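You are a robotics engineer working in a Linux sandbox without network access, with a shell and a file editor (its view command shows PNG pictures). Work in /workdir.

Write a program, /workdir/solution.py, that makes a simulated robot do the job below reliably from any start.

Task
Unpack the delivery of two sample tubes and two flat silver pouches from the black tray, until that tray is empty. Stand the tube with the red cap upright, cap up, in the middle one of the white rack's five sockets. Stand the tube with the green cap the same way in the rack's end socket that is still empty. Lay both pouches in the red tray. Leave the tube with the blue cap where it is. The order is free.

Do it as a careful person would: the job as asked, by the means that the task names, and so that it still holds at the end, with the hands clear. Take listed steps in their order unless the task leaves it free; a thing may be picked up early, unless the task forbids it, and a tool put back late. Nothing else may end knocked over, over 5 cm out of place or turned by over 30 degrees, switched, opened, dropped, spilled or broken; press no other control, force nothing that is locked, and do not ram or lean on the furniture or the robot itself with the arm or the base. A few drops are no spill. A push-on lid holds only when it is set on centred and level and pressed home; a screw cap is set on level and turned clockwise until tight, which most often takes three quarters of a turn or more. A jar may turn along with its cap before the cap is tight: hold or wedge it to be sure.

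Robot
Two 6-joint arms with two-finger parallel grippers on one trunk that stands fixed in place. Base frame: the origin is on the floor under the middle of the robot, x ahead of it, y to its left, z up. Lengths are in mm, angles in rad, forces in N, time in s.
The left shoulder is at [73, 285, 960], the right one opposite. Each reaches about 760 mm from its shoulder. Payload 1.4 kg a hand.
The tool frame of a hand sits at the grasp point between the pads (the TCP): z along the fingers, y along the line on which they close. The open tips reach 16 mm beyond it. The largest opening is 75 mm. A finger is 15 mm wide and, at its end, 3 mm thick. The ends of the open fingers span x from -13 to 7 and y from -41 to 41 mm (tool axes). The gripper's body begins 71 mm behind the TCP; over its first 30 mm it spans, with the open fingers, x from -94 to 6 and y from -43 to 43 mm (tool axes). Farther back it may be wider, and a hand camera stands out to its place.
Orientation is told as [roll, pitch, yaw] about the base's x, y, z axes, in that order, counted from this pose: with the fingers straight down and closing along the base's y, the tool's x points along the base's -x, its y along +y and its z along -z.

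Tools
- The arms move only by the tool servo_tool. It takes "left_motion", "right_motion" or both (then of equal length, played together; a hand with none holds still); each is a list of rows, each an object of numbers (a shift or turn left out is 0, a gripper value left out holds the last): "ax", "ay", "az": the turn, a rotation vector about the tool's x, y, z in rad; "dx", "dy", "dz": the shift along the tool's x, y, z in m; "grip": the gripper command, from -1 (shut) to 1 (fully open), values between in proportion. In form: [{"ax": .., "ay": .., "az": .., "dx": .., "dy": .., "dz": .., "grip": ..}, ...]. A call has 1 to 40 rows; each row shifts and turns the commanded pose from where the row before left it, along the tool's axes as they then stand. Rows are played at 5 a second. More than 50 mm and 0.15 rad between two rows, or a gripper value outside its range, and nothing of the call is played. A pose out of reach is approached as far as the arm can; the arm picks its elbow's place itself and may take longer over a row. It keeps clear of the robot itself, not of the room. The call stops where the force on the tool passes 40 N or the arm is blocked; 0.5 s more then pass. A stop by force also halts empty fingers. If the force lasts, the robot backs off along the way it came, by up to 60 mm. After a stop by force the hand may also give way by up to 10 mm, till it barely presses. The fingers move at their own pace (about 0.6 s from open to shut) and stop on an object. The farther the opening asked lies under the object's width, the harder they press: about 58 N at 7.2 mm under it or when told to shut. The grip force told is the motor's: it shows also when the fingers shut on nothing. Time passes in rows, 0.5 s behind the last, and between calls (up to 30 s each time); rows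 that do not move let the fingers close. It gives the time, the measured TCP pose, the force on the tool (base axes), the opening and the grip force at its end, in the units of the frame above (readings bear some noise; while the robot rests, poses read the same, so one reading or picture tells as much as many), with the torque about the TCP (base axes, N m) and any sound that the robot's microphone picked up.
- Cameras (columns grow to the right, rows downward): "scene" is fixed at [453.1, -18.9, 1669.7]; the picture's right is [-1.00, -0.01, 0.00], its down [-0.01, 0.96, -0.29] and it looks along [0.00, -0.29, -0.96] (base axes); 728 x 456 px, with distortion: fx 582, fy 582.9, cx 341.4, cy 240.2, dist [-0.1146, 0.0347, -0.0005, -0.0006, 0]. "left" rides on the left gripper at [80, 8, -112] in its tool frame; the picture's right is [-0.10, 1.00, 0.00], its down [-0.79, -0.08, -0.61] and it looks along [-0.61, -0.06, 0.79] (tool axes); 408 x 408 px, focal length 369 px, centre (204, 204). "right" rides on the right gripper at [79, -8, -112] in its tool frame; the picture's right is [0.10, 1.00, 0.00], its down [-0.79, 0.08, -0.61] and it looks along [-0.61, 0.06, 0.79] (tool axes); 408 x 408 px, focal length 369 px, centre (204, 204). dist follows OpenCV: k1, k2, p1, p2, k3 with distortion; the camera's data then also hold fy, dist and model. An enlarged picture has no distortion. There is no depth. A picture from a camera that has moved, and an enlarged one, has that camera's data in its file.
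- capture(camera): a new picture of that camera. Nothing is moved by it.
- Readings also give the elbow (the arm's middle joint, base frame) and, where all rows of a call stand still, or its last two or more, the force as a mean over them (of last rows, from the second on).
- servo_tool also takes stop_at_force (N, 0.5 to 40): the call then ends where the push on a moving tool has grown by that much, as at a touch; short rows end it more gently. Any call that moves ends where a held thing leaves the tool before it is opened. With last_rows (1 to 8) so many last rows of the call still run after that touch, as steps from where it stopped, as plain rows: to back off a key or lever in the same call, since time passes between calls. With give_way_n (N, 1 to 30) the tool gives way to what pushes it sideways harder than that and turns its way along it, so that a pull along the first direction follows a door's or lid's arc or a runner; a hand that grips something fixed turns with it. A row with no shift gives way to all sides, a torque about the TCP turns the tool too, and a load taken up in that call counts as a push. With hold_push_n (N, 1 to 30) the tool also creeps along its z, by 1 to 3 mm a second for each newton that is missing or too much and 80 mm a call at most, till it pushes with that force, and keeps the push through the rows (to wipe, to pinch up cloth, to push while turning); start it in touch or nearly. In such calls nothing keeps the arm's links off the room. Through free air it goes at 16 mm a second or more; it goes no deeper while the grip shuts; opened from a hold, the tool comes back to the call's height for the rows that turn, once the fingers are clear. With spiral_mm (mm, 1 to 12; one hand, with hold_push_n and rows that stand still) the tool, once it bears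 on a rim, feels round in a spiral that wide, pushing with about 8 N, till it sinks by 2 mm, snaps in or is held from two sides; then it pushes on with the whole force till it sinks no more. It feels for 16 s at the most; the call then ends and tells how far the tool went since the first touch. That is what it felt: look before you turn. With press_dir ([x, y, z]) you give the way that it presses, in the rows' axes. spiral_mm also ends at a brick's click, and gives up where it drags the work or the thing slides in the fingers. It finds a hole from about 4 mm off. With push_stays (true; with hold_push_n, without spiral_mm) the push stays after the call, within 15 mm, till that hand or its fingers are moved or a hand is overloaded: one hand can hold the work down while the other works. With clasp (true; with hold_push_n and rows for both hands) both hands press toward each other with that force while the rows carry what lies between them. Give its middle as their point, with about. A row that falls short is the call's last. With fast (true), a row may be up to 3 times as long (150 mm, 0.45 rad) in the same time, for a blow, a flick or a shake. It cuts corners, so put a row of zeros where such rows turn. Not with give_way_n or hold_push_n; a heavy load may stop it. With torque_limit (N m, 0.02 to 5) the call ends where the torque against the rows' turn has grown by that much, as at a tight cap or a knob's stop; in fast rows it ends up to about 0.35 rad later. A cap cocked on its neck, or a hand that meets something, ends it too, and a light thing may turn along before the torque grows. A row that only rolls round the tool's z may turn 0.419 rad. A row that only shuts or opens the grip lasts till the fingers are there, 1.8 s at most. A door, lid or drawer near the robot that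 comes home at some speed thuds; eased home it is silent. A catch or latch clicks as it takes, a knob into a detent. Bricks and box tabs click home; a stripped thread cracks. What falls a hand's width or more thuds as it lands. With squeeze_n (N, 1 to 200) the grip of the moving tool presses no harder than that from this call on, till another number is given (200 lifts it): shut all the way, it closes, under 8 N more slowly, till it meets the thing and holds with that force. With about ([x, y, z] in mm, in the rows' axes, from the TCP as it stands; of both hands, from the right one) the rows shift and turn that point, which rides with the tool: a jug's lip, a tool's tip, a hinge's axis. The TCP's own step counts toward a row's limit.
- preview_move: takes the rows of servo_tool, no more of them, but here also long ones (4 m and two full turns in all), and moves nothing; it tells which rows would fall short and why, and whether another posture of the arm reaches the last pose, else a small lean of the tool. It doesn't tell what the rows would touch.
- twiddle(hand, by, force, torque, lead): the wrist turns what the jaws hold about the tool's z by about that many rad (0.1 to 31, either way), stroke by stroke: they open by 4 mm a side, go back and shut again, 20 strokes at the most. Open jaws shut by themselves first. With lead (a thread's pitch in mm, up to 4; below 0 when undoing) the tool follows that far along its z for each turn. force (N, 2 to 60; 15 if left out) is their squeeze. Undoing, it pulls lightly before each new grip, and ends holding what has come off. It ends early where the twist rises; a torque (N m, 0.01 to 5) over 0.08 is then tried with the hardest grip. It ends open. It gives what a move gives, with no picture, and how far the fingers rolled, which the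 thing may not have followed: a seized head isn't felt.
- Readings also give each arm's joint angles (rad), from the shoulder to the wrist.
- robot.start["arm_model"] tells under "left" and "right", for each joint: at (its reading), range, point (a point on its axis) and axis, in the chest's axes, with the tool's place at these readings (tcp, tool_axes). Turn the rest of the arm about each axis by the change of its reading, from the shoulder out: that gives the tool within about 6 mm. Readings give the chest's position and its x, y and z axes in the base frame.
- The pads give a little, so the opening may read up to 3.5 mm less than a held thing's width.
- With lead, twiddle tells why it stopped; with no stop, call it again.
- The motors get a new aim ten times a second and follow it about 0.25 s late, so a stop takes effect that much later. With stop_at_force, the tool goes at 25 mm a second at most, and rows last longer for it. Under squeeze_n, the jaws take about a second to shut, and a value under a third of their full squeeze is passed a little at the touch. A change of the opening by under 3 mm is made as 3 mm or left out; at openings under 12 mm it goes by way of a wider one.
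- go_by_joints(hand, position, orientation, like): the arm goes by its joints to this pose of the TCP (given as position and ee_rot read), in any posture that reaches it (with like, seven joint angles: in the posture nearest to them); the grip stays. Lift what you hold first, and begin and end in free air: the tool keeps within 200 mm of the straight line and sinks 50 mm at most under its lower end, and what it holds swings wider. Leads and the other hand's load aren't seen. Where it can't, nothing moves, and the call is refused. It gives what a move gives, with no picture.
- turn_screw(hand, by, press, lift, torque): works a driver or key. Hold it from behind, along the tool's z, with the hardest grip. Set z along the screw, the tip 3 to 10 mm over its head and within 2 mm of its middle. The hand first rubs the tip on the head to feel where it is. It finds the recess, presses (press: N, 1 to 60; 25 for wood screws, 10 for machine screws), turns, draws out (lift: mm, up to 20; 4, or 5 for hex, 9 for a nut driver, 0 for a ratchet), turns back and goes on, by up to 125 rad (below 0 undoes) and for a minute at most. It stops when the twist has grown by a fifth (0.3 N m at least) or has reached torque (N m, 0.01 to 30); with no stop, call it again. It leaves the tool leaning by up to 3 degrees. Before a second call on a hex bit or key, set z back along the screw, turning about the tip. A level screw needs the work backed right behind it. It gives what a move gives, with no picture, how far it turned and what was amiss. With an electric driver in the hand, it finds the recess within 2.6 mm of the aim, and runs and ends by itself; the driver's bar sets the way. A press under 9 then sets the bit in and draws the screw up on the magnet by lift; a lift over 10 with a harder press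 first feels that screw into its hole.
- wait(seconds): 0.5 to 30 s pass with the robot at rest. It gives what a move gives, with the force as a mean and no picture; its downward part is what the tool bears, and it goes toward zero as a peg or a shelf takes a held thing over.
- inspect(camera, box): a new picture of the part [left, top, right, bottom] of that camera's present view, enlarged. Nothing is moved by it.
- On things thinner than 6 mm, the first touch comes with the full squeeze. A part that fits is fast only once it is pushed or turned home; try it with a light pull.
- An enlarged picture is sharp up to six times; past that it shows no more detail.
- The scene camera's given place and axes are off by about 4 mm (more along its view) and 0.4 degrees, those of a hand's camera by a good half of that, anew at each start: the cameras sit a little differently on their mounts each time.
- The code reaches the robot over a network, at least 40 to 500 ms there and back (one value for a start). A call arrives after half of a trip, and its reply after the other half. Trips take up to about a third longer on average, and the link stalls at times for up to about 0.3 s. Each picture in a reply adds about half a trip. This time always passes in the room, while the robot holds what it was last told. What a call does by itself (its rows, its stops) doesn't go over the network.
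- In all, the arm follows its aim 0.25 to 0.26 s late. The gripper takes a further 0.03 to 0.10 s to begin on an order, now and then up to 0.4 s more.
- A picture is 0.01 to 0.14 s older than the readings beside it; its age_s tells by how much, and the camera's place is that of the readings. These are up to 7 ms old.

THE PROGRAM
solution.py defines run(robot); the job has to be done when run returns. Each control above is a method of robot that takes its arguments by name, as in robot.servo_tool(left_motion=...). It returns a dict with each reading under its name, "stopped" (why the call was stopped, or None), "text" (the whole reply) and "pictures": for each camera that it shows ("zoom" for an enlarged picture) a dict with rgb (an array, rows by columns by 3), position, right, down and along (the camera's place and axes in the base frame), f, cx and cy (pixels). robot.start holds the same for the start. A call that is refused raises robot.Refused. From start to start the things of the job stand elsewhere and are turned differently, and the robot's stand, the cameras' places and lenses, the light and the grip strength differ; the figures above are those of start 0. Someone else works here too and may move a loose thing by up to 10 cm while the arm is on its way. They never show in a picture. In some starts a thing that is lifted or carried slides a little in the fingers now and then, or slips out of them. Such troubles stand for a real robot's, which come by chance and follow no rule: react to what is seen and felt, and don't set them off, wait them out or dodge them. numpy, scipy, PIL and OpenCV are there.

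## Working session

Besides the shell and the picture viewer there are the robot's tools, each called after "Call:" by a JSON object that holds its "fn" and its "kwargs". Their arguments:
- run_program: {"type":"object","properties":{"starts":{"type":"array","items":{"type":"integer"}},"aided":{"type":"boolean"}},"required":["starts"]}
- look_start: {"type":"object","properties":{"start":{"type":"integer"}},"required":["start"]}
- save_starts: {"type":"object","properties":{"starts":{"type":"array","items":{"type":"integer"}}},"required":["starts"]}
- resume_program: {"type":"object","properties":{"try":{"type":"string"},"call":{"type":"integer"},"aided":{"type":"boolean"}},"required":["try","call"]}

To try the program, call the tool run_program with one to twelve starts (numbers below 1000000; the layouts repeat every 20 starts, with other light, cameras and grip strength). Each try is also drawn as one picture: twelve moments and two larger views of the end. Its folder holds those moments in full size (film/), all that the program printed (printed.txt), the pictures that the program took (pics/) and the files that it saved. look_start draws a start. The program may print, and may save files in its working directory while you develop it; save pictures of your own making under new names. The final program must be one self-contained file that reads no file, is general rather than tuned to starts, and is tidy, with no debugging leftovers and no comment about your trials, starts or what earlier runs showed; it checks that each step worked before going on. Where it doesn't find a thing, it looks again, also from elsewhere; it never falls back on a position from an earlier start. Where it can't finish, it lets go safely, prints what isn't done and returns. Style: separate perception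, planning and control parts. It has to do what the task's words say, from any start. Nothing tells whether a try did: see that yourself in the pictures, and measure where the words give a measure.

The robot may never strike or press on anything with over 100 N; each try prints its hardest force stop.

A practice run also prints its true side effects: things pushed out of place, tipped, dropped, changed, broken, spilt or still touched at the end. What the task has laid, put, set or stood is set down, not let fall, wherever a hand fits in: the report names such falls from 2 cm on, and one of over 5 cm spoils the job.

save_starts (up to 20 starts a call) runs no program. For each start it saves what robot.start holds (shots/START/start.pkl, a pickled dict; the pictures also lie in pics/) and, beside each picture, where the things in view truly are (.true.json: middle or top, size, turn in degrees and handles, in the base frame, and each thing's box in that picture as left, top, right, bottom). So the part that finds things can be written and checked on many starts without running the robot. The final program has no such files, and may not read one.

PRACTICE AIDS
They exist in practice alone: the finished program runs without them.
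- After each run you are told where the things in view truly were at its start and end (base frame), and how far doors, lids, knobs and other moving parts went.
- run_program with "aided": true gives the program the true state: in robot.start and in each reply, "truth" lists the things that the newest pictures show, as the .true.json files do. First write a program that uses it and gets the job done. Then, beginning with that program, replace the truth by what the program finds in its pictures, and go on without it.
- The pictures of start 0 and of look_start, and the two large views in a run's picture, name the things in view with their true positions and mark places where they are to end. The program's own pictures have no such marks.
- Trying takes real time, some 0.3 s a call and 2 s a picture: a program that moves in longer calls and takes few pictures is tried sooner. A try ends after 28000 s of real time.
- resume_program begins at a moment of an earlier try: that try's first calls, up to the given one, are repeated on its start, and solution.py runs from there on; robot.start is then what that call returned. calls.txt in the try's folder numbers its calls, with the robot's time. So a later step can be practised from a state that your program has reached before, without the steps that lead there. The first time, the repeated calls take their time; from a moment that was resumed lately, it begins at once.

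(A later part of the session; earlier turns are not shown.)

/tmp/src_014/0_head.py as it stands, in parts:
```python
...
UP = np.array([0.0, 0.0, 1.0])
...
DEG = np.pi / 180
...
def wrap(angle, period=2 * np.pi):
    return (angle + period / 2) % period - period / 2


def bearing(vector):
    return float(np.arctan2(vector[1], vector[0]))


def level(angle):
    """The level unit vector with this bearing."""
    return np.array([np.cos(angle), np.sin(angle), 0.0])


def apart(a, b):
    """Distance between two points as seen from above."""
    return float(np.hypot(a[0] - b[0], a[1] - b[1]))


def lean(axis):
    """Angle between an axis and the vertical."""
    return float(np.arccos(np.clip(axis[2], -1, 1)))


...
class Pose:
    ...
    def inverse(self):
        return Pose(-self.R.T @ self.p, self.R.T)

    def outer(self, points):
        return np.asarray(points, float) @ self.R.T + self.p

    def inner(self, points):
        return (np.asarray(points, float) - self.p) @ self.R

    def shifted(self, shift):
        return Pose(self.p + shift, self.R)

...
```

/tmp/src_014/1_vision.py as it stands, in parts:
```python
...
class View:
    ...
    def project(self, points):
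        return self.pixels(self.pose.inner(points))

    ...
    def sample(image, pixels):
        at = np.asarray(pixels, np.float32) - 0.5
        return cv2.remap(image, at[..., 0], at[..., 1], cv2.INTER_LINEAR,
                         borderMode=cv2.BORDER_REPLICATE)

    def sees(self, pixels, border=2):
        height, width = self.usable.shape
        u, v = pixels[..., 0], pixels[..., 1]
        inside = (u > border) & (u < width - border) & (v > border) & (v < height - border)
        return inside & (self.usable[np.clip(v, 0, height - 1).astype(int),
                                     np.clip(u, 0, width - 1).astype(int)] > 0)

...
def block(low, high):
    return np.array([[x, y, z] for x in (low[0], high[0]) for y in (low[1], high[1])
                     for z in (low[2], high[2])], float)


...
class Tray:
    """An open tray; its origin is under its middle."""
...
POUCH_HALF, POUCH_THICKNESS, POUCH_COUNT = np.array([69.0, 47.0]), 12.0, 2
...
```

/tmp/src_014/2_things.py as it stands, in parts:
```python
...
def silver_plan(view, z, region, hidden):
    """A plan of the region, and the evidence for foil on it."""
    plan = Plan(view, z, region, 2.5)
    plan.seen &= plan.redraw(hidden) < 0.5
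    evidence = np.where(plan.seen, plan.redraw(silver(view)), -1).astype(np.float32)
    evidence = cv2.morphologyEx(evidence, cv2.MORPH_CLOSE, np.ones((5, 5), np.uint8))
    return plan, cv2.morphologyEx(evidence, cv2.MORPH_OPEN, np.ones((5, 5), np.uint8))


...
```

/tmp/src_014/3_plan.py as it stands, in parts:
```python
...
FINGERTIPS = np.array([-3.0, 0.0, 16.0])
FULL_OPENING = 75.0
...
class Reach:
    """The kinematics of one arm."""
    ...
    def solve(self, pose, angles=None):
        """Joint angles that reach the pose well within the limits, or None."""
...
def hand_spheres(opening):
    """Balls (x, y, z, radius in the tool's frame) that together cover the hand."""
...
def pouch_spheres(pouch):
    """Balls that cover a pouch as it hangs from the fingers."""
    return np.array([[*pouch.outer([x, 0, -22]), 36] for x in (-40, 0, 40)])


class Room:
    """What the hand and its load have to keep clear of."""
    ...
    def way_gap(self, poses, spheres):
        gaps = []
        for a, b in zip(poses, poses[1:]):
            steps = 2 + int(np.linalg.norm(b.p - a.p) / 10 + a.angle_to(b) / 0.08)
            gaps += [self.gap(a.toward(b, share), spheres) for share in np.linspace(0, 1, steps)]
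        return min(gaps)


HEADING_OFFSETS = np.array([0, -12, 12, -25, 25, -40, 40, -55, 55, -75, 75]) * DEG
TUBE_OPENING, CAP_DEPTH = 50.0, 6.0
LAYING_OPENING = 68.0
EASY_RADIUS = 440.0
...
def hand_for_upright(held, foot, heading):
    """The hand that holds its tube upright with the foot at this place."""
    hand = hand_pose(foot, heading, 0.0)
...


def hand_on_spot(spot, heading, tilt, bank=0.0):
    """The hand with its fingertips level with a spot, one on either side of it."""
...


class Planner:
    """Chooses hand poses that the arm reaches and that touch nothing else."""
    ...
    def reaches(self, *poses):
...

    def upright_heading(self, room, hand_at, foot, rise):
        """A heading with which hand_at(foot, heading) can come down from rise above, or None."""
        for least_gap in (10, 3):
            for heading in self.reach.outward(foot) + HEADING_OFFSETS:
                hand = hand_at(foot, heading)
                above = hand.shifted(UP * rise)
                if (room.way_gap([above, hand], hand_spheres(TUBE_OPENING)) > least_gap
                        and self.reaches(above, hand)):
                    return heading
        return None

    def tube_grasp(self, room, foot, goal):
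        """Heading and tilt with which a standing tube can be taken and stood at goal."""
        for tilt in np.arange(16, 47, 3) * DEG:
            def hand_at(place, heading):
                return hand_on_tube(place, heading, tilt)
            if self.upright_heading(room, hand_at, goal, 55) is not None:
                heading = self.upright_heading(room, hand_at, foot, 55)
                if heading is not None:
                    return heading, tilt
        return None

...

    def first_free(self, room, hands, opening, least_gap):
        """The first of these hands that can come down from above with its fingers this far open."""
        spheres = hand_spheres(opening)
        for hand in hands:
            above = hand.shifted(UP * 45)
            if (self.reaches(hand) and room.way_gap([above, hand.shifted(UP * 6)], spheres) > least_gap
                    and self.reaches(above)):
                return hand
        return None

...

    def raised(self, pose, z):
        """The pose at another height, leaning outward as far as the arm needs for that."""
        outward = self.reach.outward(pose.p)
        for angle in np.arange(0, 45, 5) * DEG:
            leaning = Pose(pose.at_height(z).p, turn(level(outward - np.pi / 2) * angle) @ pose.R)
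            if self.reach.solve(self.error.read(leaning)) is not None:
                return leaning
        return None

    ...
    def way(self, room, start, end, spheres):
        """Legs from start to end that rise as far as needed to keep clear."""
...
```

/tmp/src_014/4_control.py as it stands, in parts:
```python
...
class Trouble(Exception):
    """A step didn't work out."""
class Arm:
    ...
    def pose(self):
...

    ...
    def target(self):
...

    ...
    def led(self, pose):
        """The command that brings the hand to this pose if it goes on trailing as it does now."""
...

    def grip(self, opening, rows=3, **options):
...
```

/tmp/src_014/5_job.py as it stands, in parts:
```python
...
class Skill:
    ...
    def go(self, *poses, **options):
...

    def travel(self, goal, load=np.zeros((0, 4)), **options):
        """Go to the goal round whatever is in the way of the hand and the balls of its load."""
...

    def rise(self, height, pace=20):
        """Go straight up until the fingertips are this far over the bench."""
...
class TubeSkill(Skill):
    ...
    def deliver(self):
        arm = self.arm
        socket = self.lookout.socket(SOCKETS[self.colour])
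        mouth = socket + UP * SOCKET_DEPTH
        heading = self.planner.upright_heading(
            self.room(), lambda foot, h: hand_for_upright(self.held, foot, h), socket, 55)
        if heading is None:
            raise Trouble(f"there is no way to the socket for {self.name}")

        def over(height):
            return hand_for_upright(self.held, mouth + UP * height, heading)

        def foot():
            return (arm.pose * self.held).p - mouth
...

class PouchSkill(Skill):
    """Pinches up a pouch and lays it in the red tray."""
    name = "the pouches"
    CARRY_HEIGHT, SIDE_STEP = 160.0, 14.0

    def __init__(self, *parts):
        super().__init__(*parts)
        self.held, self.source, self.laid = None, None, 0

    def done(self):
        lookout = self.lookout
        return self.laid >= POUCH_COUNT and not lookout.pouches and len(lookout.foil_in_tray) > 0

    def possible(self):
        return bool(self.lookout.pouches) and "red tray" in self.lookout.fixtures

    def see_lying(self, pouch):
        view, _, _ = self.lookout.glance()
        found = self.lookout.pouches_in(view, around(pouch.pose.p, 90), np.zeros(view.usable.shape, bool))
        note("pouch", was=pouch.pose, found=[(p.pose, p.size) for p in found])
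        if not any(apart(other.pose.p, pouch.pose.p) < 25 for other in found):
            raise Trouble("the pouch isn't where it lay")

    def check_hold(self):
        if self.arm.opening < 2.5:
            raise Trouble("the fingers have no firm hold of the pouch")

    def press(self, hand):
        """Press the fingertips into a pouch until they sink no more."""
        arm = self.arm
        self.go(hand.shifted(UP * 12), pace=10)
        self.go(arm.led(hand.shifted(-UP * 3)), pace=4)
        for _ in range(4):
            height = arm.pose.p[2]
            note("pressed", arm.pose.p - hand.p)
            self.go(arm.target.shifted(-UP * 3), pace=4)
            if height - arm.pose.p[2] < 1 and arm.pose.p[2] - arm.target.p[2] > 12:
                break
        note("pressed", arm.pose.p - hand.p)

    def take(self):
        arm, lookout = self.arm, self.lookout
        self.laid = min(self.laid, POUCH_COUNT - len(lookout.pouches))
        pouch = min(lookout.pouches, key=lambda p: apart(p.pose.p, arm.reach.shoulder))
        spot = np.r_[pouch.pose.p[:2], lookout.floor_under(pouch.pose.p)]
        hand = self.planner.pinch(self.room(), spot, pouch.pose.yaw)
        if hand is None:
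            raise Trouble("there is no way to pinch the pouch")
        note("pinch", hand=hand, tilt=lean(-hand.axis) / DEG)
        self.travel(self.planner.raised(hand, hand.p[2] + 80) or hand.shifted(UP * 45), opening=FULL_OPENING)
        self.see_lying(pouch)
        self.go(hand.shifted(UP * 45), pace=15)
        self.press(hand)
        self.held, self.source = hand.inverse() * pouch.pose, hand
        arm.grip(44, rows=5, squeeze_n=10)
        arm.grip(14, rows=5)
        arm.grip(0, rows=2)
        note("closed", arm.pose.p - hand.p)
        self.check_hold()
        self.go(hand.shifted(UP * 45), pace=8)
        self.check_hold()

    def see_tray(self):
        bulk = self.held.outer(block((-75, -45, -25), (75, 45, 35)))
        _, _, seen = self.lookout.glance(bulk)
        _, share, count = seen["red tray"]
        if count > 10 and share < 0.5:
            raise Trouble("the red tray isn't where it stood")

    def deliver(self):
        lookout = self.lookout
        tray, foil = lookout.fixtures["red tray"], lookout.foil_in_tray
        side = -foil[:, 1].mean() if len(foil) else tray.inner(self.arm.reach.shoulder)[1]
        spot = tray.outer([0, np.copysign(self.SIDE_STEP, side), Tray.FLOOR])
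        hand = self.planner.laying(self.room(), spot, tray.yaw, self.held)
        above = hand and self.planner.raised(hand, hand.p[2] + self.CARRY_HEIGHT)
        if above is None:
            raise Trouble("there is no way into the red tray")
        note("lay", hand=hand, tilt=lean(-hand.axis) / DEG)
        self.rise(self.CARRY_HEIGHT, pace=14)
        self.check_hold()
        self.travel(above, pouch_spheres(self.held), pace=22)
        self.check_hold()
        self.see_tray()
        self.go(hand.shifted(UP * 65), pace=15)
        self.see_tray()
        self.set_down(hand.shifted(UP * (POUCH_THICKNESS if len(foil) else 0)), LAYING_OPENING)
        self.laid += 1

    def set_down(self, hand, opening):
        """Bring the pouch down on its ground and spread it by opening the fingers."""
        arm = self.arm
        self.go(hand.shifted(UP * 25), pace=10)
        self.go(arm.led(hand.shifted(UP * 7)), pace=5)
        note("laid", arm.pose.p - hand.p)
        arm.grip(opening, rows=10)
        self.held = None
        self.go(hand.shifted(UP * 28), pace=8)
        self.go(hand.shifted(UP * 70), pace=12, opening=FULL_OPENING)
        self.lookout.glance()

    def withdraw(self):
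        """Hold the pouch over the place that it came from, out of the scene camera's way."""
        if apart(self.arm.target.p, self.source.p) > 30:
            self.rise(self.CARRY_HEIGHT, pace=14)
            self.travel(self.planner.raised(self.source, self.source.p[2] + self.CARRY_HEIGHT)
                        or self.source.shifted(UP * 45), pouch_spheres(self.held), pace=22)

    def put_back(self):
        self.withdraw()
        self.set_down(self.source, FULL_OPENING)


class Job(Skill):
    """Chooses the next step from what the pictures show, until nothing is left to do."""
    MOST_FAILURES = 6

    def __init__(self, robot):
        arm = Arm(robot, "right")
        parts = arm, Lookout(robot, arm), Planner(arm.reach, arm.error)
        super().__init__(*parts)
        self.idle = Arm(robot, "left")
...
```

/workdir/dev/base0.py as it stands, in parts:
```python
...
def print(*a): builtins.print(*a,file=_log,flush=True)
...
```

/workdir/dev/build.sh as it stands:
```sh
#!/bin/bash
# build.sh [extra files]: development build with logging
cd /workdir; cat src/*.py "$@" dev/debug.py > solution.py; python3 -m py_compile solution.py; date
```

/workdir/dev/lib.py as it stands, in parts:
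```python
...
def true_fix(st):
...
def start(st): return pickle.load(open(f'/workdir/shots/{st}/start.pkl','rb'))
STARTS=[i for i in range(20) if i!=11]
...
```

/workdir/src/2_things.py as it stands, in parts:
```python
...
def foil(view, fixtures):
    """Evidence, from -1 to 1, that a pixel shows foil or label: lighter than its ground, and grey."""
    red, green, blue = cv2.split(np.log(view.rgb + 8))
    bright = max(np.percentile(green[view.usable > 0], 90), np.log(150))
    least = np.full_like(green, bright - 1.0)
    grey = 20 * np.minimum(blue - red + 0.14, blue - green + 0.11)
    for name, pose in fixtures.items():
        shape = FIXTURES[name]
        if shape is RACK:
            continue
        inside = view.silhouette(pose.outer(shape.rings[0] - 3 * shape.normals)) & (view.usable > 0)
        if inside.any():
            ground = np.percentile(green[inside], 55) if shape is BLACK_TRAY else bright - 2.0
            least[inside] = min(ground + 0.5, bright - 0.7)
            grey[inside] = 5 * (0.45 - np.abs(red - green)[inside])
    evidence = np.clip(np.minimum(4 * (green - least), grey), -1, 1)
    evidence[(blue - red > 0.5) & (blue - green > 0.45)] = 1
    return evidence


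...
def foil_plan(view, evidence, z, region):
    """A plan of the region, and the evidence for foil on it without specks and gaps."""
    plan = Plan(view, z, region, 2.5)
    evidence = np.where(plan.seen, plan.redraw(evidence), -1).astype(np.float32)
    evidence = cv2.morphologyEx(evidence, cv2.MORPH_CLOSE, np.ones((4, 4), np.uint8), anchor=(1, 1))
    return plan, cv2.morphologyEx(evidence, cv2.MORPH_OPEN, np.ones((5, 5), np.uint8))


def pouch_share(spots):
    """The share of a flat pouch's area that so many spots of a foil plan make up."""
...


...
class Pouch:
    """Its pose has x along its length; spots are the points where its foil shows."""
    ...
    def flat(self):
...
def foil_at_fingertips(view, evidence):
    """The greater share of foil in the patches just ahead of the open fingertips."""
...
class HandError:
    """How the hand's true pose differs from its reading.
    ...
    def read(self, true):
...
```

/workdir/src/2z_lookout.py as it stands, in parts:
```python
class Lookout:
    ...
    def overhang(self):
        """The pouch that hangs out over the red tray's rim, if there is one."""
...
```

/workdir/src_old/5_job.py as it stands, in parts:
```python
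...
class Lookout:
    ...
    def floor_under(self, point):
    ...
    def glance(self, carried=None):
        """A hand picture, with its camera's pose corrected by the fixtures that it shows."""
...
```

View /tmp/m.png

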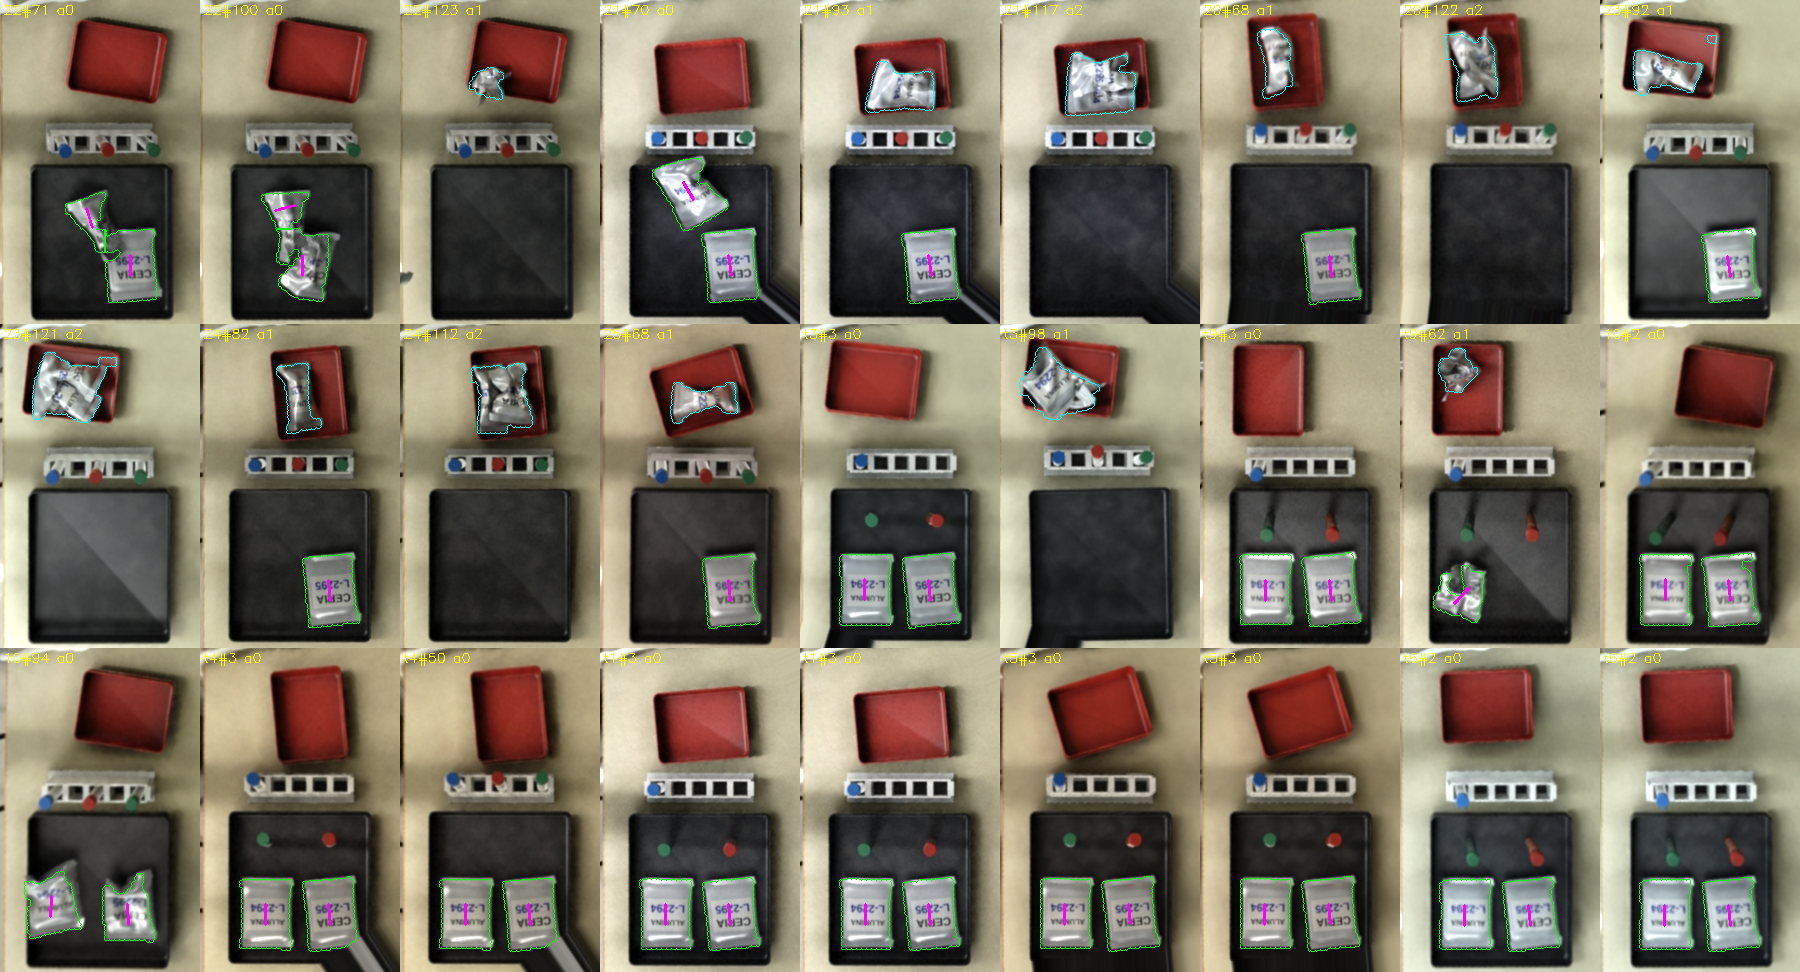

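```bash
cd /workdir; python3 - <<'E'
p='src/2_things.py'; s=open(p).read()
s=s.replace("cv2.MORPH_CLOSE, np.ones((4, 4), np.uint8), anchor=(1, 1))","cv2.MORPH_CLOSE, np.ones((5, 5), np.uint8))")
s=s.replace("5 * (0.45 - np.abs(red - green)[inside])","6 * (0.33 - np.abs(red - green)[inside])")
open(p,'w').write(s)

p='src/3_plan.py'; s=open(p).read()
a=s.index('    def first_free('); b=s.index('    def raised(')
s=s[:a]+'''    def comes_down(self, room, hand, opening, least_gap):
        """Whether the hand can come down here from above with its fingers this far open."""
        above = hand.shifted(UP * 45)
        return (room.way_gap([above, hand.shifted(UP * 6)], hand_spheres(opening)) > least_gap
                and self.reaches(hand, above))

    def pinch(self, room, pouch, floor):
        """The hand that pinches a pouch, best at its middle and square to its length; and its opening."""
        outward = self.reach.outward(pouch.pose.p)
        choices = []
        for skew in np.arange(0, 360, 10) * DEG:
            heading = pouch.pose.yaw + skew
            off = abs(wrap(heading - outward))
            for tilt in np.arange(0, 41, 2) * DEG:
                cost = abs(wrap(skew, np.pi)) + 0.3 * tilt + 2 * max(tilt - 22 * DEG, 0) + 0.05 * off
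                if off < 105 * DEG:
                    choices.append((cost, heading, tilt))
        for opening, along in ((FULL_OPENING, 0), (FULL_OPENING, 25), (FULL_OPENING, -25),
                               (55, 0), (55, 30), (55, -30)):
            spot = np.r_[pouch.pose.outer([along, 0, 0])[:2], floor]
            for _, heading, tilt in sorted(choices):
                hand = hand_on_spot(spot, heading, tilt)
                if (self.comes_down(room, hand, opening, 2)
                        and room.way_gap([hand.shifted(UP * 6)] * 2, hand_spheres(opening / 3)) > 1):
                    return hand, opening
        return None

    def laying(self, room, side, held):
        """The hand that lays a pouch along one side of the red tray, nearly level."""
        tray = room.fixtures["red tray"]
        outward = self.reach.outward(tray.p)
        level_hand = Pose(np.zeros(3), held.R.T)
        twist = bearing(np.cross(level_hand.R[:, 1], UP))
        level_tilt = np.arcsin(level_hand.axis @ level(twist))
        ahead = level_hand.outer(held.p - FINGERTIPS) @ level(twist)
        choices = []
        for aligned in tray.yaw + twist + np.array([0, np.pi]):
            for skew in np.arange(-30, 31, 10) * DEG:
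                off = abs(wrap(aligned + skew - outward))
                for tilt in np.arange(-12, 37, 4) * DEG:
                    for bank in np.arange(-15, 16, 5) * DEG:
                        cost = abs(skew) + 0.7 * abs(tilt - level_tilt) + 1.5 * abs(bank) + 0.03 * off
                        if off < 105 * DEG:
                            choices += [(cost - 0.012 * step, step, aligned + skew, tilt, bank)
                                        for step in (24, 16, 6)]
        for _, step, heading, tilt, bank in sorted(choices):
            spot = tray.outer([0, side * step, Tray.FLOOR]) - level(heading) * np.clip(ahead, -12, 12)
            hand = hand_on_spot(spot, heading, tilt, bank)
            if self.comes_down(room, hand.shifted(UP * 6), LAYING_OPENING, 0):
                return hand
        return None

'''+s[b:]
s=s.replace("LAYING_OPENING = 68.0","LAYING_OPENING = 62.0")
open(p,'w').write(s)

p='src/5_job.py'; s=open(p).read()
a=s.index('class PouchSkill'); b=s.index('class Job(')
s=s[:a]+'''class PouchSkill(Skill):
    """Pinches up a pouch and lays it in the red tray."""
    name = "the pouches"
    CARRY_HEIGHT, PINCH_FORCE, CARRY_FORCE, MOST_RELAYS = 160.0, 10, 6, 2

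    def __init__(self, *parts):
        super().__init__(*parts)
        self.held = self.source = None
        self.tried, self.relays = [], 0

    def done(self):
        lookout = self.lookout
        return lookout.arrivals >= POUCH_COUNT and not lookout.pouches and lookout.overhang() is None

    def possible(self):
        lookout = self.lookout
        return "red tray" in lookout.fixtures and bool(
            lookout.pouches or (self.relays < self.MOST_RELAYS and lookout.overhang()))

    def tries(self, pouch):
        return sum(apart(place, pouch.pose.p) < 20 for place in self.tried)

    def choose(self):
        """The next pouch. A folded one may lie on top of the other, so it goes first."""
        if not self.lookout.pouches:
            self.relays += 1
            return self.lookout.overhang()
        return min(self.lookout.pouches,
                   key=lambda p: (self.tries(p), p.flat, apart(p.pose.p, self.arm.reach.shoulder)))

    def see_lying(self, pouch):
        """See that the pouch is still there, unless the scene camera has just confirmed that."""
        view, _, _ = self.lookout.glance()
        pixels = view.project(pouch.spots)
        pixels = pixels[view.sees(pixels)]
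        evidence = view.sample(foil(view, self.lookout.fixtures), pixels[None]) if len(pixels) else np.ones(1)
        note("pouch", was=pouch.pose, seen=len(pixels) / len(pouch.spots), share=(evidence > 0).mean())
        if (evidence > 0).mean() < 0.6 and self.tries(pouch) < 2:
            raise Trouble("the pouch isn't where it lay")

    def check_hold(self):
        if self.arm.opening < 2:
            self.held = None
            raise Trouble("the fingers have no hold of the pouch")

    def press(self, hand):
        """Press the fingertips into a pouch until they sink no more.

        The soft arm slides outward under a push, so the push leans inward.
        """
        arm = self.arm
        push = -UP - 0.4 * level(arm.reach.outward(hand.p))
        self.go(hand.shifted(UP * 12), pace=10)
        self.go(arm.led(hand.shifted(-UP * 3)), pace=4)
        for _ in range(4):
            height = arm.pose.p[2]
            note("pressed", arm.pose.p - hand.p)
            self.go(arm.target.shifted(push * 3), pace=4)
            if height - arm.pose.p[2] < 1 and arm.pose.p[2] - arm.target.p[2] > 12:
                break
        note("pressed", arm.pose.p - hand.p)

    def take(self):
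        arm, pouch = self.arm, self.choose()
        self.tried.append(pouch.pose.p)
        plan = self.planner.pinch(self.room(), pouch, self.lookout.floor_under(pouch.pose.p))
        if plan is None:
            raise Trouble("there is no way to pinch the pouch")
        hand, opening = plan
        note("pinch", hand=hand, tilt=lean(-hand.axis) / DEG)
        back = level(arm.reach.outward(hand.p)) * 20
        self.travel(hand.shifted(UP * 58 - back), opening=opening)
        self.see_lying(pouch)
        self.go(hand.shifted(UP * 40), pace=15)
        self.press(hand)
        arm.grip(0.6 * opening, rows=5, squeeze_n=self.PINCH_FORCE)
        arm.grip(14, rows=5)
        arm.grip(0, rows=2)
        note("closed", arm.pose.p - hand.p)
        self.held, self.source = arm.pose.inverse() * pouch.pose, hand
        self.check_hold()
        self.go(hand.shifted(UP * 45), pace=8, squeeze_n=self.CARRY_FORCE)
        self.check_hold()

    def see_tray(self):
        self.check_hold()
        bulk = self.held.outer(block((-75, -45, -25), (75, 45, 35)))
        _, _, seen = self.lookout.glance(bulk)
        _, share, count = seen["red tray"]
        if count > 10 and share < 0.5:
            raise Trouble("the red tray isn't where it stood")

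    def deliver(self):
        lookout = self.lookout
        tray, load = lookout.fixtures["red tray"], lookout.foil_in_tray
        laden = pouch_share(load) > 0.1
        side = -tray.inner(load.mean(0))[1] if laden else tray.inner(self.arm.reach.shoulder)[1]
        hand = self.planner.laying(self.room(), np.copysign(1, side), self.held)
        above = hand and self.planner.raised(hand, hand.p[2] + self.CARRY_HEIGHT)
        if above is None:
            raise Trouble("there is no way into the red tray")
        note("lay", hand=hand, tilt=lean(-hand.axis) / DEG)
        self.rise(self.CARRY_HEIGHT, pace=14)
        self.check_hold()
        self.travel(above, pouch_spheres(self.held), pace=22)
        self.see_tray()
        self.go(hand.shifted(UP * 65), pace=15)
        self.see_tray()
        self.set_down(hand.shifted(UP * (6 if laden else 0)), LAYING_OPENING)

    def set_down(self, hand, opening):
        """Bring the pouch down on its ground and spread it by opening the fingers."""
        arm = self.arm
        self.go(hand.shifted(UP * 25), pace=10)
        self.go(arm.led(hand.shifted(UP * 10)), pace=5)
        note("laid", arm.pose.p - hand.p)
        arm.grip(opening, rows=10)
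        self.held = None
        self.go(hand.shifted(UP * 28), pace=8)
        for height in (45, 65):
            self.go(hand.shifted(UP * 45), pace=12)
            self.go(self.planner.raised(hand, hand.p[2] + 90) or hand.shifted(UP * 70), opening=FULL_OPENING, pace=15)
            view, _, _ = self.lookout.glance()
            share = foil_at_fingertips(view, foil(view, self.lookout.fixtures))
            note("cling", share)
            if share < 0.3:
                break
            self.go(hand.shifted(UP * height), pace=15)
            arm.grip(0)
            arm.grip(FULL_OPENING, rows=2)

    def withdraw(self):
        """Hold the pouch over the place that it came from, out of the scene camera's way."""
        if apart(self.arm.target.p, self.source.p) > 30:
            self.rise(self.CARRY_HEIGHT, pace=14)
            self.travel(self.planner.raised(self.source, self.source.p[2] + self.CARRY_HEIGHT)
                        or self.source.shifted(UP * 45), pouch_spheres(self.held), pace=22)
        self.check_hold()

    def put_back(self):
        self.withdraw()
        self.set_down(self.source, FULL_OPENING)


'''+s[b:]
open(p,'w').write(s)
E
cat /tmp/t1.py; cat > /tmp/t5.py <<'E'
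exec(open('/workdir/dev/lib.py').read())
def note(*a,**k): pass
for st in STARTS:
    s=start(st); reach=Reach(s,'right'); pl=Planner(reach,HandError()); fx=true_fix(st)
    room=Room(740,fx,[Pose(fx['rack'].outer([x,0,5])) for x in (-80,0,80)]); out=f'{st} ry{fx["red tray"].yaw/DEG:.0f}'
    for k,(dx,yaw) in enumerate(((-65,90),(65,96))):
        t=time.time(); p=Pouch(Pose.flat(*(fx['black tray'].p+[dx,-50,12]),yaw*DEG),np.zeros((5,3)))
        hand,op=pl.pinch(room,p,744); held=hand.inverse()*p.pose
        side=np.copysign(1,fx['red tray'].inner(reach.shoulder)[1])*(1-2*k)
        h=pl.laying(room,side,held); q=fx['red tray'].inverse()*h*held
        out+=f' | pinch tilt {lean(-hand.axis)/DEG:.0f} skew {wrap(held.yaw,np.pi)/DEG:.0f} op{op:.0f} lay tilt {lean(-h.axis)/DEG:.0f} at {q.p.round()} yaw {wrap(q.yaw,np.pi)/DEG:.0f} lean {lean(q.axis)/DEG:.0f} t{time.time()-t:.1f} {pl.reaches(hand.shifted(UP*58-level(reach.outward(hand.p))*20))}'
    print(out)
E
python3 /tmp/t5.py
```

```text
exec(open('/workdir/dev/lib.py').read())
for st in STARTS:
    s=start(st); f=true_fix(st); r=Reach(s,'right'); pl=Planner(r,HandError())
    b=f['black tray'].p; out=[]; rk=f['rack']
    room=Room(740,f,[Pose(rk.outer([x,0,5])) for x in (-80,0,80)]); t0=time.time()
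    side=np.sign(f['red tray'].inner(r.shoulder)[1])
    for dx,yaw in ((-65,-90),(65,-84)):
        p=np.array([b[0]+dx,b[1]-50,744.]); h=pl.pinch(room,p,yaw*DEG)
        hd=lambda h: bearing(np.cross(h.R[:,1],UP))
        held=h.inverse()*Pose.flat(*p[:2],752,yaw*DEG)
        tray=f['red tray']; l=pl.laying(room,tray.outer([0,14*side,4]),tray.yaw,held); side=-side
        pp=l*held
        up=pl.raised(l,l.p[2]+160); up0=pl.raised(h,h.p[2]+160)
        way=pl.way(room,up0,up,np.vstack([hand_spheres(20),pouch_spheres(held)]))
        out.append('pinch h%.0f t%.0f -> lay h%.0f t%.0f bank%.0f skew%.0f slope%.0f legs%d gap%.0f'%(hd(h)/DEG,lean(-h.axis)/DEG,hd(l)/DEG,lean(-l.axis)/DEG,np.arcsin(l.R[2,1])/DEG,wrap(pp.yaw-tray.yaw,np.pi)/DEG,lean(pp.axis)/DEG,len(way),min(room.way_gap(w,np.vstack([hand_spheres(20),pouch_spheres(held)])) for w in way)))
    print(st,' | '.join(out),'%.1fs'%(time.time()-t0))
0 ry94 | pinch tilt 0 skew -0 op75 lay tilt 0 at [ 0. 24. 12.] yaw 0 lean 0 t0.0 True | pinch tilt 36 skew 24 op75 lay tilt 36 at [ -0. -24.  12.] yaw -0 lean 0 t1.5 True
1 ry5 | pinch tilt 0 skew -0 op75 lay tilt 12 at [ -2. -24.  13.] yaw 0 lean 12 t0.1 True | pinch tilt 32 skew 23 op75 lay tilt 32 at [-0. 24. 12.] yaw 0 lean 0 t1.3 True
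2 ry-10 | pinch tilt 0 skew -0 op75 lay tilt 4 at [ -1. -24.  12.] yaw 0 lean 4 t0.0 True | pinch tilt 30 skew 0 op75 lay tilt 28 at [ 0. 24. 12.] yaw 0 lean 2 t0.4 True
3 ry174 | pinch tilt 0 skew -0 op75 lay tilt 0 at [ 0. 24. 12.] yaw -0 lean 0 t0.0 True | pinch tilt 36 skew 24 op75 lay tilt 36 at [ -0. -24.  12.] yaw -0 lean 0 t1.8 True
4 ry-85 | pinch tilt 0 skew -0 op75 lay tilt 0 at [  0. -24.  12.] yaw 0 lean 0 t0.0 True | pinch tilt 36 skew 24 op75 lay tilt 36 at [ 0. 16. 12.] yaw 0 lean 5 t1.8 True
5 ry-163 | pinch tilt 0 skew -0 op75 lay tilt 0 at [ 0. 24. 12.] yaw 0 lean 0 t0.0 True | pinch tilt 30 skew 0 op75 lay tilt 28 at [ -0. -24.  12.] yaw -0 lean 2 t0.4 True
6 ry-178 | pinch tilt 0 skew -0 op75 lay tilt 0 at [ 0. 24. 12.] yaw 0 lean 0 t0.0 True | pinch tilt 32 skew 12 op75 lay tilt 32 at [  0. -24.  12.] yaw -0 lean 0 t0.8 True
7 ry-9 | pinch tilt 0 skew -0 op75 lay tilt 0 at [  0. -24.  12.] yaw 0 lean 0 t0.0 True | pinch tilt 22 skew 0 op75 lay tilt 20 at [ 0. 24. 12.] yaw 0 lean 2 t0.1 True
8 ry-171 | pinch tilt 0 skew -0 op75 lay tilt 0 at [ 0. 24. 12.] yaw 0 lean 0 t0.0 True | pinch tilt 30 skew 0 op75 lay tilt 28 at [ -0. -24.  12.] yaw -0 lean 2 t0.4 True
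9 ry90 | pinch tilt 0 skew -0 op75 lay tilt 0 at [ 0. 24. 12.] yaw 0 lean 0 t0.0 True | pinch tilt 32 skew 23 op75 lay tilt 32 at [  0. -24.  12.] yaw -0 lean 0 t1.3 True
10 ry-8 | pinch tilt 0 skew -0 op75 lay tilt 4 at [ -1. -24.  12.] yaw 0 lean 4 t0.0 True | pinch tilt 32 skew 12 op75 lay tilt 32 at [ 0. 24. 12.] yaw 0 lean 0 t0.8 True
12 ry176 | pinch tilt 0 skew -0 op75 lay tilt 12 at [ 2. 24. 13.] yaw 0 lean 12 t0.1 True | pinch tilt 36 skew 24 op75 lay tilt 36 at [  0. -24.  12.] yaw -0 lean 0 t1.7 True
13 ry13 | pinch tilt 0 skew -0 op75 lay tilt 0 at [  0. -24.  12.] yaw 0 lean 0 t0.0 True | pinch tilt 36 skew 24 op75 lay tilt 36 at [ 0. 24. 12.] yaw 0 lean 0 t1.7 True
14 ry174 | pinch tilt 0 skew -0 op75 lay tilt 0 at [ 0. 24. 12.] yaw -0 lean 0 t0.0 True | pinch tilt 32 skew 12 op75 lay tilt 32 at [ -0. -24.  12.] yaw -0 lean 0 t0.8 True
15 ry89 | pinch tilt 0 skew -0 op75 lay tilt 0 at [ 0. 24. 12.] yaw 0 lean 0 t0.0 True | pinch tilt 22 skew 0 op75 lay tilt 20 at [  0. -24.  12.] yaw 0 lean 2 t0.1 True
16 ry177 | pinch tilt 0 skew -0 op75 lay tilt 0 at [ 0. 24. 12.] yaw -0 lean 0 t0.0 True | pinch tilt 30 skew 0 op75 lay tilt 28 at [ -0. -24.  12.] yaw -0 lean 2 t0.4 True
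17 ry180 | pinch tilt 0 skew -0 op75 lay tilt 0 at [ 0. 24. 12.] yaw 0 lean 0 t0.0 True | pinch tilt 22 skew 0 op75 lay tilt 20 at [ -0. -24.  12.] yaw -0 lean 2 t0.1 True
18 ry6 | pinch tilt 0 skew -0 op75 lay tilt 8 at [ -1. -24.  13.] yaw 0 lean 8 t0.0 True | pinch tilt 30 skew 0 op75 lay tilt 28 at [ 0. 24. 12.] yaw 0 lean 2 t0.4 True
19 ry21 | pinch tilt 0 skew -0 op75 lay tilt 4 at [-1. 24. 12.] yaw 0 lean 4 t0.0 True | pinch tilt 36 skew 24 op75 lay tilt 32 at [  0. -24.  12.] yaw -0 lean 4 t1.8 True
```

```bash
cd /workdir; python3 - <<'E'
p='src/3_plan.py'; s=open(p).read()
a=s.index('    def upright_heading('); b=s.index('    def tube_grasp(')
s=s[:a]+'''    def just_reaches(self, *poses):
        return all(self.reach.solve(self.error.read(pose)) is not None for pose in poses)

    def upright_heading(self, room, hand_at, foot, rise, at_a_stretch=False):
        """A heading with which hand_at(foot, heading) can come down from rise above, or None."""
        demands = [(10, self.reaches), (3, self.reaches)] + [(3, self.just_reaches)] * at_a_stretch
        for least_gap, reaches in demands:
            for heading in self.reach.outward(foot) + HEADING_OFFSETS:
                hand = hand_at(foot, heading)
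                above = hand.shifted(UP * rise)
                if (room.way_gap([above, hand], hand_spheres(TUBE_OPENING)) > least_gap
                        and reaches(above, hand)):
                    return heading
        return None

'''+s[b:]
open(p,'w').write(s)
p='src/5_job.py'; s=open(p).read()
s=s.replace("lambda foot, h: hand_for_upright(self.held, foot, h), socket, 55)","lambda foot, h: hand_for_upright(self.held, foot, h), socket, 55, at_a_stretch=True)")
open(p,'w').write(s)
E
sed -i "s/elif b.startswith('pouch'): out+=' | '+re.sub(r' z\\\\\[.\*?\\\\\]','',b)/elif b.startswith('pouch'): out+=' | '+b.split('> ')[-1]\n    elif b.startswith('cling'): out+=' '+b/" dev/sl.sh; grep -n "cling" dev/sl.sh; dev/build.sh
```

```text
17:    elif b.startswith('cling'): out+=' '+b
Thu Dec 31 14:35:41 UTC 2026
```

Call:
{"fn": "run_program", "kwargs": {"starts": [20,21,22,23,24,25], "aided": true}}

```text
start 20: the program ran to its end; ended at 259 s after 127 calls; force stops 0; side effects: none; picture: runs/016_start20/film.png
truly, at the start (base frame, mm): suspension tube middle [600.0, -410.0, 786.0], turned 0.0 degrees; tube rack third socket top [540.0, -300.0, 745.0], turned 0.0 degrees; suspension tube middle [480.0, -410.0, 786.0], turned 0.0 degrees; tube rack fifth socket top [620.0, -300.0, 745.0], turned 0.0 degrees; sample pouch middle [475.0, -550.0, 750.0]; tested tray middle [508.0, -150.0, 755.0], turned 94.0 degrees; sample pouch middle [605.0, -550.0, 750.0]; particle sizer drain key middle [402.0, 105.0, 925.0], slid to -0.0 (shut 0.0, open 3.0); particle sizer power switch middle [485.0, 60.0, 820.0], turned to 7.0 degrees (shut -7.0, open 7.0); suspension tube middle [460.0, -300.0, 787.0], turned 0.0 degrees; waste hose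 middle [405.0, 66.0, 641.0]; tube rack middle [540.0, -300.0, 760.0], turned 0.0 degrees; accessory tray middle [540.0, -500.0, 754.0], turned 0.0 degrees; supply hose middle [382.0, 175.0, 609.0]
truly, at the end (base frame, mm): suspension tube middle [541.0, -299.0, 787.0], turned 12.0 degrees; tube rack third socket top [540.0, -300.0, 745.0], turned 0.0 degrees; suspension tube middle [623.0, -299.0, 787.0], turned 14.0 degrees; tube rack fifth socket top [620.0, -300.0, 745.0], turned 0.0 degrees; sample pouch middle [540.0, -147.0, 771.0]; tested tray middle [508.0, -150.0, 755.0], turned 94.0 degrees; sample pouch middle [472.0, -157.0, 768.0]; particle sizer drain key middle [402.0, 105.0, 925.0], slid to -0.0 (shut 0.0, open 3.0); particle sizer power switch middle [485.0, 60.0, 820.0], turned to 7.0 degrees (shut -7.0, open 7.0); suspension tube middle [460.0, -300.0, 787.0], turned 0.0 degrees; accessory tray middle [540.0, -500.0, 754.0], turned 0.0 degrees; waste hose middle [405.0, 66.0, 641.0]
truly, parts that move: particle sizer drain key slides from 0 (shut) to 3 (open) mm: -0 at the start, -0 to -0 on the way, -0 at the end; particle sizer power switch turns from -7 (shut) to 7 (open) degrees: 7 at the start, 7 to 7 on the way, 7 at the end; hot plate heat dial turns from 0 (shut) to 180 (open) degrees: 0 at the start, 0 to 0 on the way, 0 at the end
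Starting afresh: the fingers have no hold of the pouch
All is unpacked.

start 21: the program ran to its end; ended at 217 s after 94 calls; force stops 0; side effects: none; picture: runs/016_start21/film.png
truly, at the start (base frame, mm): suspension tube middle [600.0, -360.0, 786.0], turned 0.0 degrees; tube rack third socket top [540.0, -250.0, 745.0], turned 0.0 degrees; suspension tube middle [480.0, -360.0, 786.0], turned 0.0 degrees; tube rack fifth socket top [620.0, -250.0, 745.0], turned 0.0 degrees; sample pouch middle [475.0, -500.0, 750.0]; tested tray middle [543.0, -127.0, 755.0], turned 5.0 degrees; sample pouch middle [605.0, -500.0, 750.0]; suspension tube middle [460.0, -250.0, 787.0], turned 0.0 degrees; particle sizer power switch middle [485.0, 110.0, 820.0], turned to 7.0 degrees (shut -7.0, open 7.0); tube rack middle [540.0, -250.0, 760.0], turned 0.0 degrees; waste hose middle [405.0, 116.0, 641.0]; accessory tray middle [540.0, -450.0, 754.0], turned 0.0 degrees; supply hose middle [382.0, 225.0, 609.0]; particle sizer bath lid middle [521.0, 238.0, 1197.0], turned to -0.0 degrees (shut 0.0, open 95.0)
truly, at the end (base frame, mm): suspension tube middle [542.0, -250.0, 787.0], turned 12.0 degrees; suspension tube middle [623.0, -250.0, 787.0], turned 16.0 degrees; sample pouch middle [537.0, -154.0, 762.0]; tested tray middle [543.0, -127.0, 755.0], turned 5.0 degrees; sample pouch middle [547.0, -104.0, 765.0]; particle sizer power switch middle [485.0, 110.0, 820.0], turned to 7.0 degrees (shut -7.0, open 7.0); suspension tube middle [460.0, -250.0, 787.0], turned 0.0 degrees; accessory tray middle [543.0, -449.0, 754.0], turned 0.0 degrees; particle sizer bath lid middle [521.0, 238.0, 1197.0], turned to -0.0 degrees (shut 0.0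, open 95.0); waste hose middle [405.0, 116.0, 641.0]
truly, parts that move: particle sizer power switch turns from -7 (shut) to 7 (open) degrees: 7 at the start, 7 to 7 on the way, 7 at the end; particle sizer bath lid turns from 0 (shut) to 95 (open) degrees: -0 at the start, -0 to -0 on the way, -0 at the end; hot plate heat dial turns from 0 (shut) to 180 (open) degrees: 0 at the start, 0 to 0 on the way, 0 at the end
All is unpacked.

start 22: the program ran to its end; ended at 244 s after 119 calls; force stops 0; side effects: none; picture: runs/016_start22/film.png
truly, at the start (base frame, mm): suspension tube middle [550.0, -410.0, 786.0], turned 0.0 degrees; tube rack third socket top [490.0, -300.0, 745.0], turned 0.0 degrees; suspension tube middle [430.0, -410.0, 786.0], turned 0.0 degrees; tube rack fifth socket top [570.0, -300.0, 745.0], turned 0.0 degrees; sample pouch middle [425.0, -550.0, 750.0]; tested tray middle [520.0, -143.0, 755.0], turned -10.0 degrees; sample pouch middle [555.0, -550.0, 750.0]; particle sizer power switch middle [435.0, 60.0, 820.0], turned to 7.0 degrees (shut -7.0, open 7.0); suspension tube middle [410.0, -300.0, 787.0], turned 0.0 degrees; waste hose middle [355.0, 66.0, 641.0]; tube rack middle [490.0, -300.0, 760.0], turned 0.0 degrees; accessory tray middle [490.0, -500.0, 754.0], turned 0.0 degrees; supply hose middle [332.0, 175.0, 609.0]; particle sizer bath lid middle [471.0, 188.0, 1197.0], turned to -0.0 degrees (shut 0.0, open 95.0)
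truly, at the end (base frame, mm): suspension tube middle [489.0, -299.0, 787.0], turned 13.0 degrees; tube rack third socket top [490.0, -300.0, 745.0], turned 0.0 degrees; suspension tube middle [570.0, -298.0, 787.0], turned 17.0 degrees; tube rack fifth socket top [570.0, -300.0, 745.0], turned 0.0 degrees; sample pouch middle [520.0, -177.0, 766.0]; tested tray middle [520.0, -143.0, 755.0], turned -10.0 degrees; sample pouch middle [534.0, -132.0, 771.0]; suspension tube middle [410.0, -300.0, 787.0], turned 0.0 degrees; particle sizer power switch middle [435.0, 60.0, 820.0], turned to 7.0 degrees (shut -7.0, open 7.0); accessory tray middle [491.0, -499.0, 754.0], turned 0.0 degrees; particle sizer bath lid middle [471.0, 188.0, 1197.0], turned to -0.0 degrees (shut 0.0, open 95.0); tube rack middle [490.0, -300.0, 760.0], turned 0.0 degrees; waste hose middle [355.0, 66.0, 641.0]; supply hose middle [332.0, 175.0, 609.0]
truly, parts that move: particle sizer power switch turns from -7 (shut) to 7 (open) degrees: 7 at the start, 7 to 7 on the way, 7 at the end; particle sizer bath lid turns from 0 (shut) to 95 (open) degrees: -0 at the start, -0 to -0 on the way, -0 at the end
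Starting afresh: the fingers have no hold of the pouch
All is unpacked.

start 23: the program ran to its end; ended at 189 s after 93 calls; force stops 0; side effects: none; picture: runs/016_start23/film.png
truly, at the start (base frame, mm): suspension tube middle [600.0, -410.0, 786.0], turned 0.0 degrees; tube rack third socket top [540.0, -300.0, 745.0], turned 0.0 degrees; suspension tube middle [480.0, -410.0, 786.0], turned 0.0 degrees; tube rack fifth socket top [620.0, -300.0, 745.0], turned 0.0 degrees; sample pouch middle [475.0, -550.0, 750.0]; tested tray middle [484.0, -137.0, 755.0], turned 174.0 degrees; sample pouch middle [605.0, -550.0, 750.0]; particle sizer power switch middle [485.0, 60.0, 820.0], turned to 7.0 degrees (shut -7.0, open 7.0); suspension tube middle [460.0, -300.0, 787.0], turned 0.0 degrees; waste hose middle [405.0, 66.0, 641.0]; accessory tray middle [540.0, -500.0, 754.0], turned 0.0 degrees; tube rack middle [540.0, -300.0, 760.0], turned 0.0 degrees; supply hose middle [382.0, 175.0, 609.0]; particle sizer bath lid middle [521.0, 188.0, 1197.0], turned to -0.0 degrees (shut 0.0, open 95.0)
truly, at the end (base frame, mm): suspension tube middle [542.0, -299.0, 787.0], turned 12.0 degrees; tube rack third socket top [540.0, -300.0, 745.0], turned 0.0 degrees; suspension tube middle [620.0, -299.0, 787.0], turned 26.0 degrees; tube rack fifth socket top [620.0, -300.0, 745.0], turned 0.0 degrees; sample pouch middle [478.0, -179.0, 758.0]; tested tray middle [482.0, -143.0, 755.0], turned 174.0 degrees; sample pouch middle [491.0, -141.0, 771.0]; suspension tube middle [460.0, -300.0, 787.0], turned 0.0 degrees; particle sizer power switch middle [485.0, 60.0, 820.0], turned to 7.0 degrees (shut -7.0, open 7.0); accessory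 tray middle [540.0, -500.0, 754.0], turned 0.0 degrees; particle sizer bath lid middle [521.0, 188.0, 1197.0], turned to -0.0 degrees (shut 0.0, open 95.0); tube rack middle [540.0, -300.0, 760.0], turned 0.0 degrees; waste hose middle [405.0, 66.0, 641.0]
truly, parts that move: particle sizer power switch turns from -7 (shut) to 7 (open) degrees: 7 at the start, 7 to 7 on the way, 7 at the end; particle sizer bath lid turns from 0 (shut) to 95 (open) degrees: -0 at the start, -0 to -0 on the way, -0 at the end; hot plate heat dial turns from 0 (shut) to 180 (open) degrees: 0 at the start, 0 to 0 on the way, 0 at the end; hot plate power switch turns from -7 (shut) to 7 (open) degrees: -7 at the start, -7 to -7 on the way, -7 at the end
All is unpacked.

start 24: the program ran to its end; ended at 258 s after 126 calls; force stops 0; side effects: none; picture: runs/016_start24/film.png
truly, at the start (base frame, mm): suspension tube middle [600.0, -410.0, 786.0], turned 0.0 degrees; tube rack third socket top [540.0, -300.0, 745.0], turned 0.0 degrees; suspension tube middle [480.0, -410.0, 786.0], turned 0.0 degrees; tube rack fifth socket top [620.0, -300.0, 745.0], turned 0.0 degrees; sample pouch middle [475.0, -550.0, 750.0]; tested tray middle [558.0, -160.0, 755.0], turned -85.0 degrees; sample pouch middle [605.0, -550.0, 750.0]; particle sizer power switch middle [485.0, 60.0, 820.0], turned to 7.0 degrees (shut -7.0, open 7.0); suspension tube middle [460.0, -300.0, 787.0], turned 0.0 degrees; waste hose middle [405.0, 66.0, 641.0]; tube rack middle [540.0, -300.0, 760.0], turned 0.0 degrees; supply hose middle [382.0, 175.0, 609.0]; accessory tray middle [540.0, -500.0, 754.0], turned 0.0 degrees; particle sizer bath lid middle [521.0, 188.0, 1197.0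], turned to -0.0 degrees (shut 0.0, open 95.0)
truly, at the end (base frame, mm): suspension tube middle [541.0, -298.0, 787.0], turned 12.0 degrees; suspension tube middle [620.0, -299.0, 787.0], turned 15.0 degrees; sample pouch middle [531.0, -177.0, 761.0]; tested tray middle [558.0, -160.0, 755.0], turned -85.0 degrees; sample pouch middle [564.0, -157.0, 772.0]; suspension tube middle [460.0, -300.0, 787.0], turned 0.0 degrees; particle sizer power switch middle [485.0, 60.0, 820.0], turned to 7.0 degrees (shut -7.0, open 7.0); accessory tray middle [543.0, -501.0, 754.0], turned 0.0 degrees; particle sizer bath lid middle [521.0, 188.0, 1197.0], turned to -0.0 degrees (shut 0.0, open 95.0); tube rack middle [540.0, -300.0, 760.0], turned 0.0 degrees; waste hose middle [405.0, 66.0, 641.0]
truly, parts that move: particle sizer power switch turns from -7 (shut) to 7 (open) degrees: 7 at the start, 7 to 7 on the way, 7 at the end; particle sizer bath lid turns from 0 (shut) to 95 (open) degrees: -0 at the start, -0 to -0 on the way, -0 at the end
Starting afresh: the fingers have no hold of the pouch
All is unpacked.

start 25: the program ran to its end; ended at 245 s after 119 calls; force stops 0; side effects: none; picture: runs/016_start25/film.png
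truly, at the start (base frame, mm): suspension tube middle [550.0, -410.0, 786.0], turned 0.0 degrees; tube rack third socket top [490.0, -300.0, 745.0], turned 0.0 degrees; suspension tube middle [430.0, -410.0, 786.0], turned 0.0 degrees; tube rack fifth socket top [570.0, -300.0, 745.0], turned 0.0 degrees; sample pouch middle [425.0, -550.0, 750.0]; tested tray middle [487.0, -155.0, 755.0], turned -163.0 degrees; sample pouch middle [555.0, -550.0, 750.0]; particle sizer power switch middle [435.0, 60.0, 820.0], turned to 7.0 degrees (shut -7.0, open 7.0); suspension tube middle [410.0, -300.0, 787.0], turned 0.0 degrees; waste hose middle [355.0, 66.0, 641.0]; tube rack middle [490.0, -300.0, 760.0], turned 0.0 degrees; accessory tray middle [490.0, -500.0, 754.0], turned 0.0 degrees; supply hose middle [332.0, 175.0, 609.0]
truly, at the end (base frame, mm): suspension tube middle [492.0, -299.0, 787.0], turned 14.0 degrees; tube rack third socket top [490.0, -300.0, 745.0], turned 0.0 degrees; suspension tube middle [571.0, -299.0, 787.0], turned 16.0 degrees; tube rack fifth socket top [570.0, -300.0, 745.0], turned 0.0 degrees; sample pouch middle [501.0, -195.0, 766.0]; tested tray middle [487.0, -155.0, 755.0], turned -163.0 degrees; sample pouch middle [493.0, -143.0, 767.0]; particle sizer power switch middle [435.0, 60.0, 820.0], turned to 7.0 degrees (shut -7.0, open 7.0); suspension tube middle [410.0, -300.0, 787.0], turned 0.0 degrees; accessory tray middle [492.0, -498.0, 754.0], turned 0.0 degrees; tube rack middle [490.0, -300.0, 760.0], turned 0.0 degrees; waste hose middle [355.0, 66.0, 641.0]; supply hose middle [332.0, 175.0, 609.0]
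truly, parts that move: particle sizer power switch turns from -7 (shut) to 7 (open) degrees: 7 at the start, 7 to 7 on the way, 7 at the end
Starting afresh: the fingers have no hold of the pouch
All is unpacked.
```

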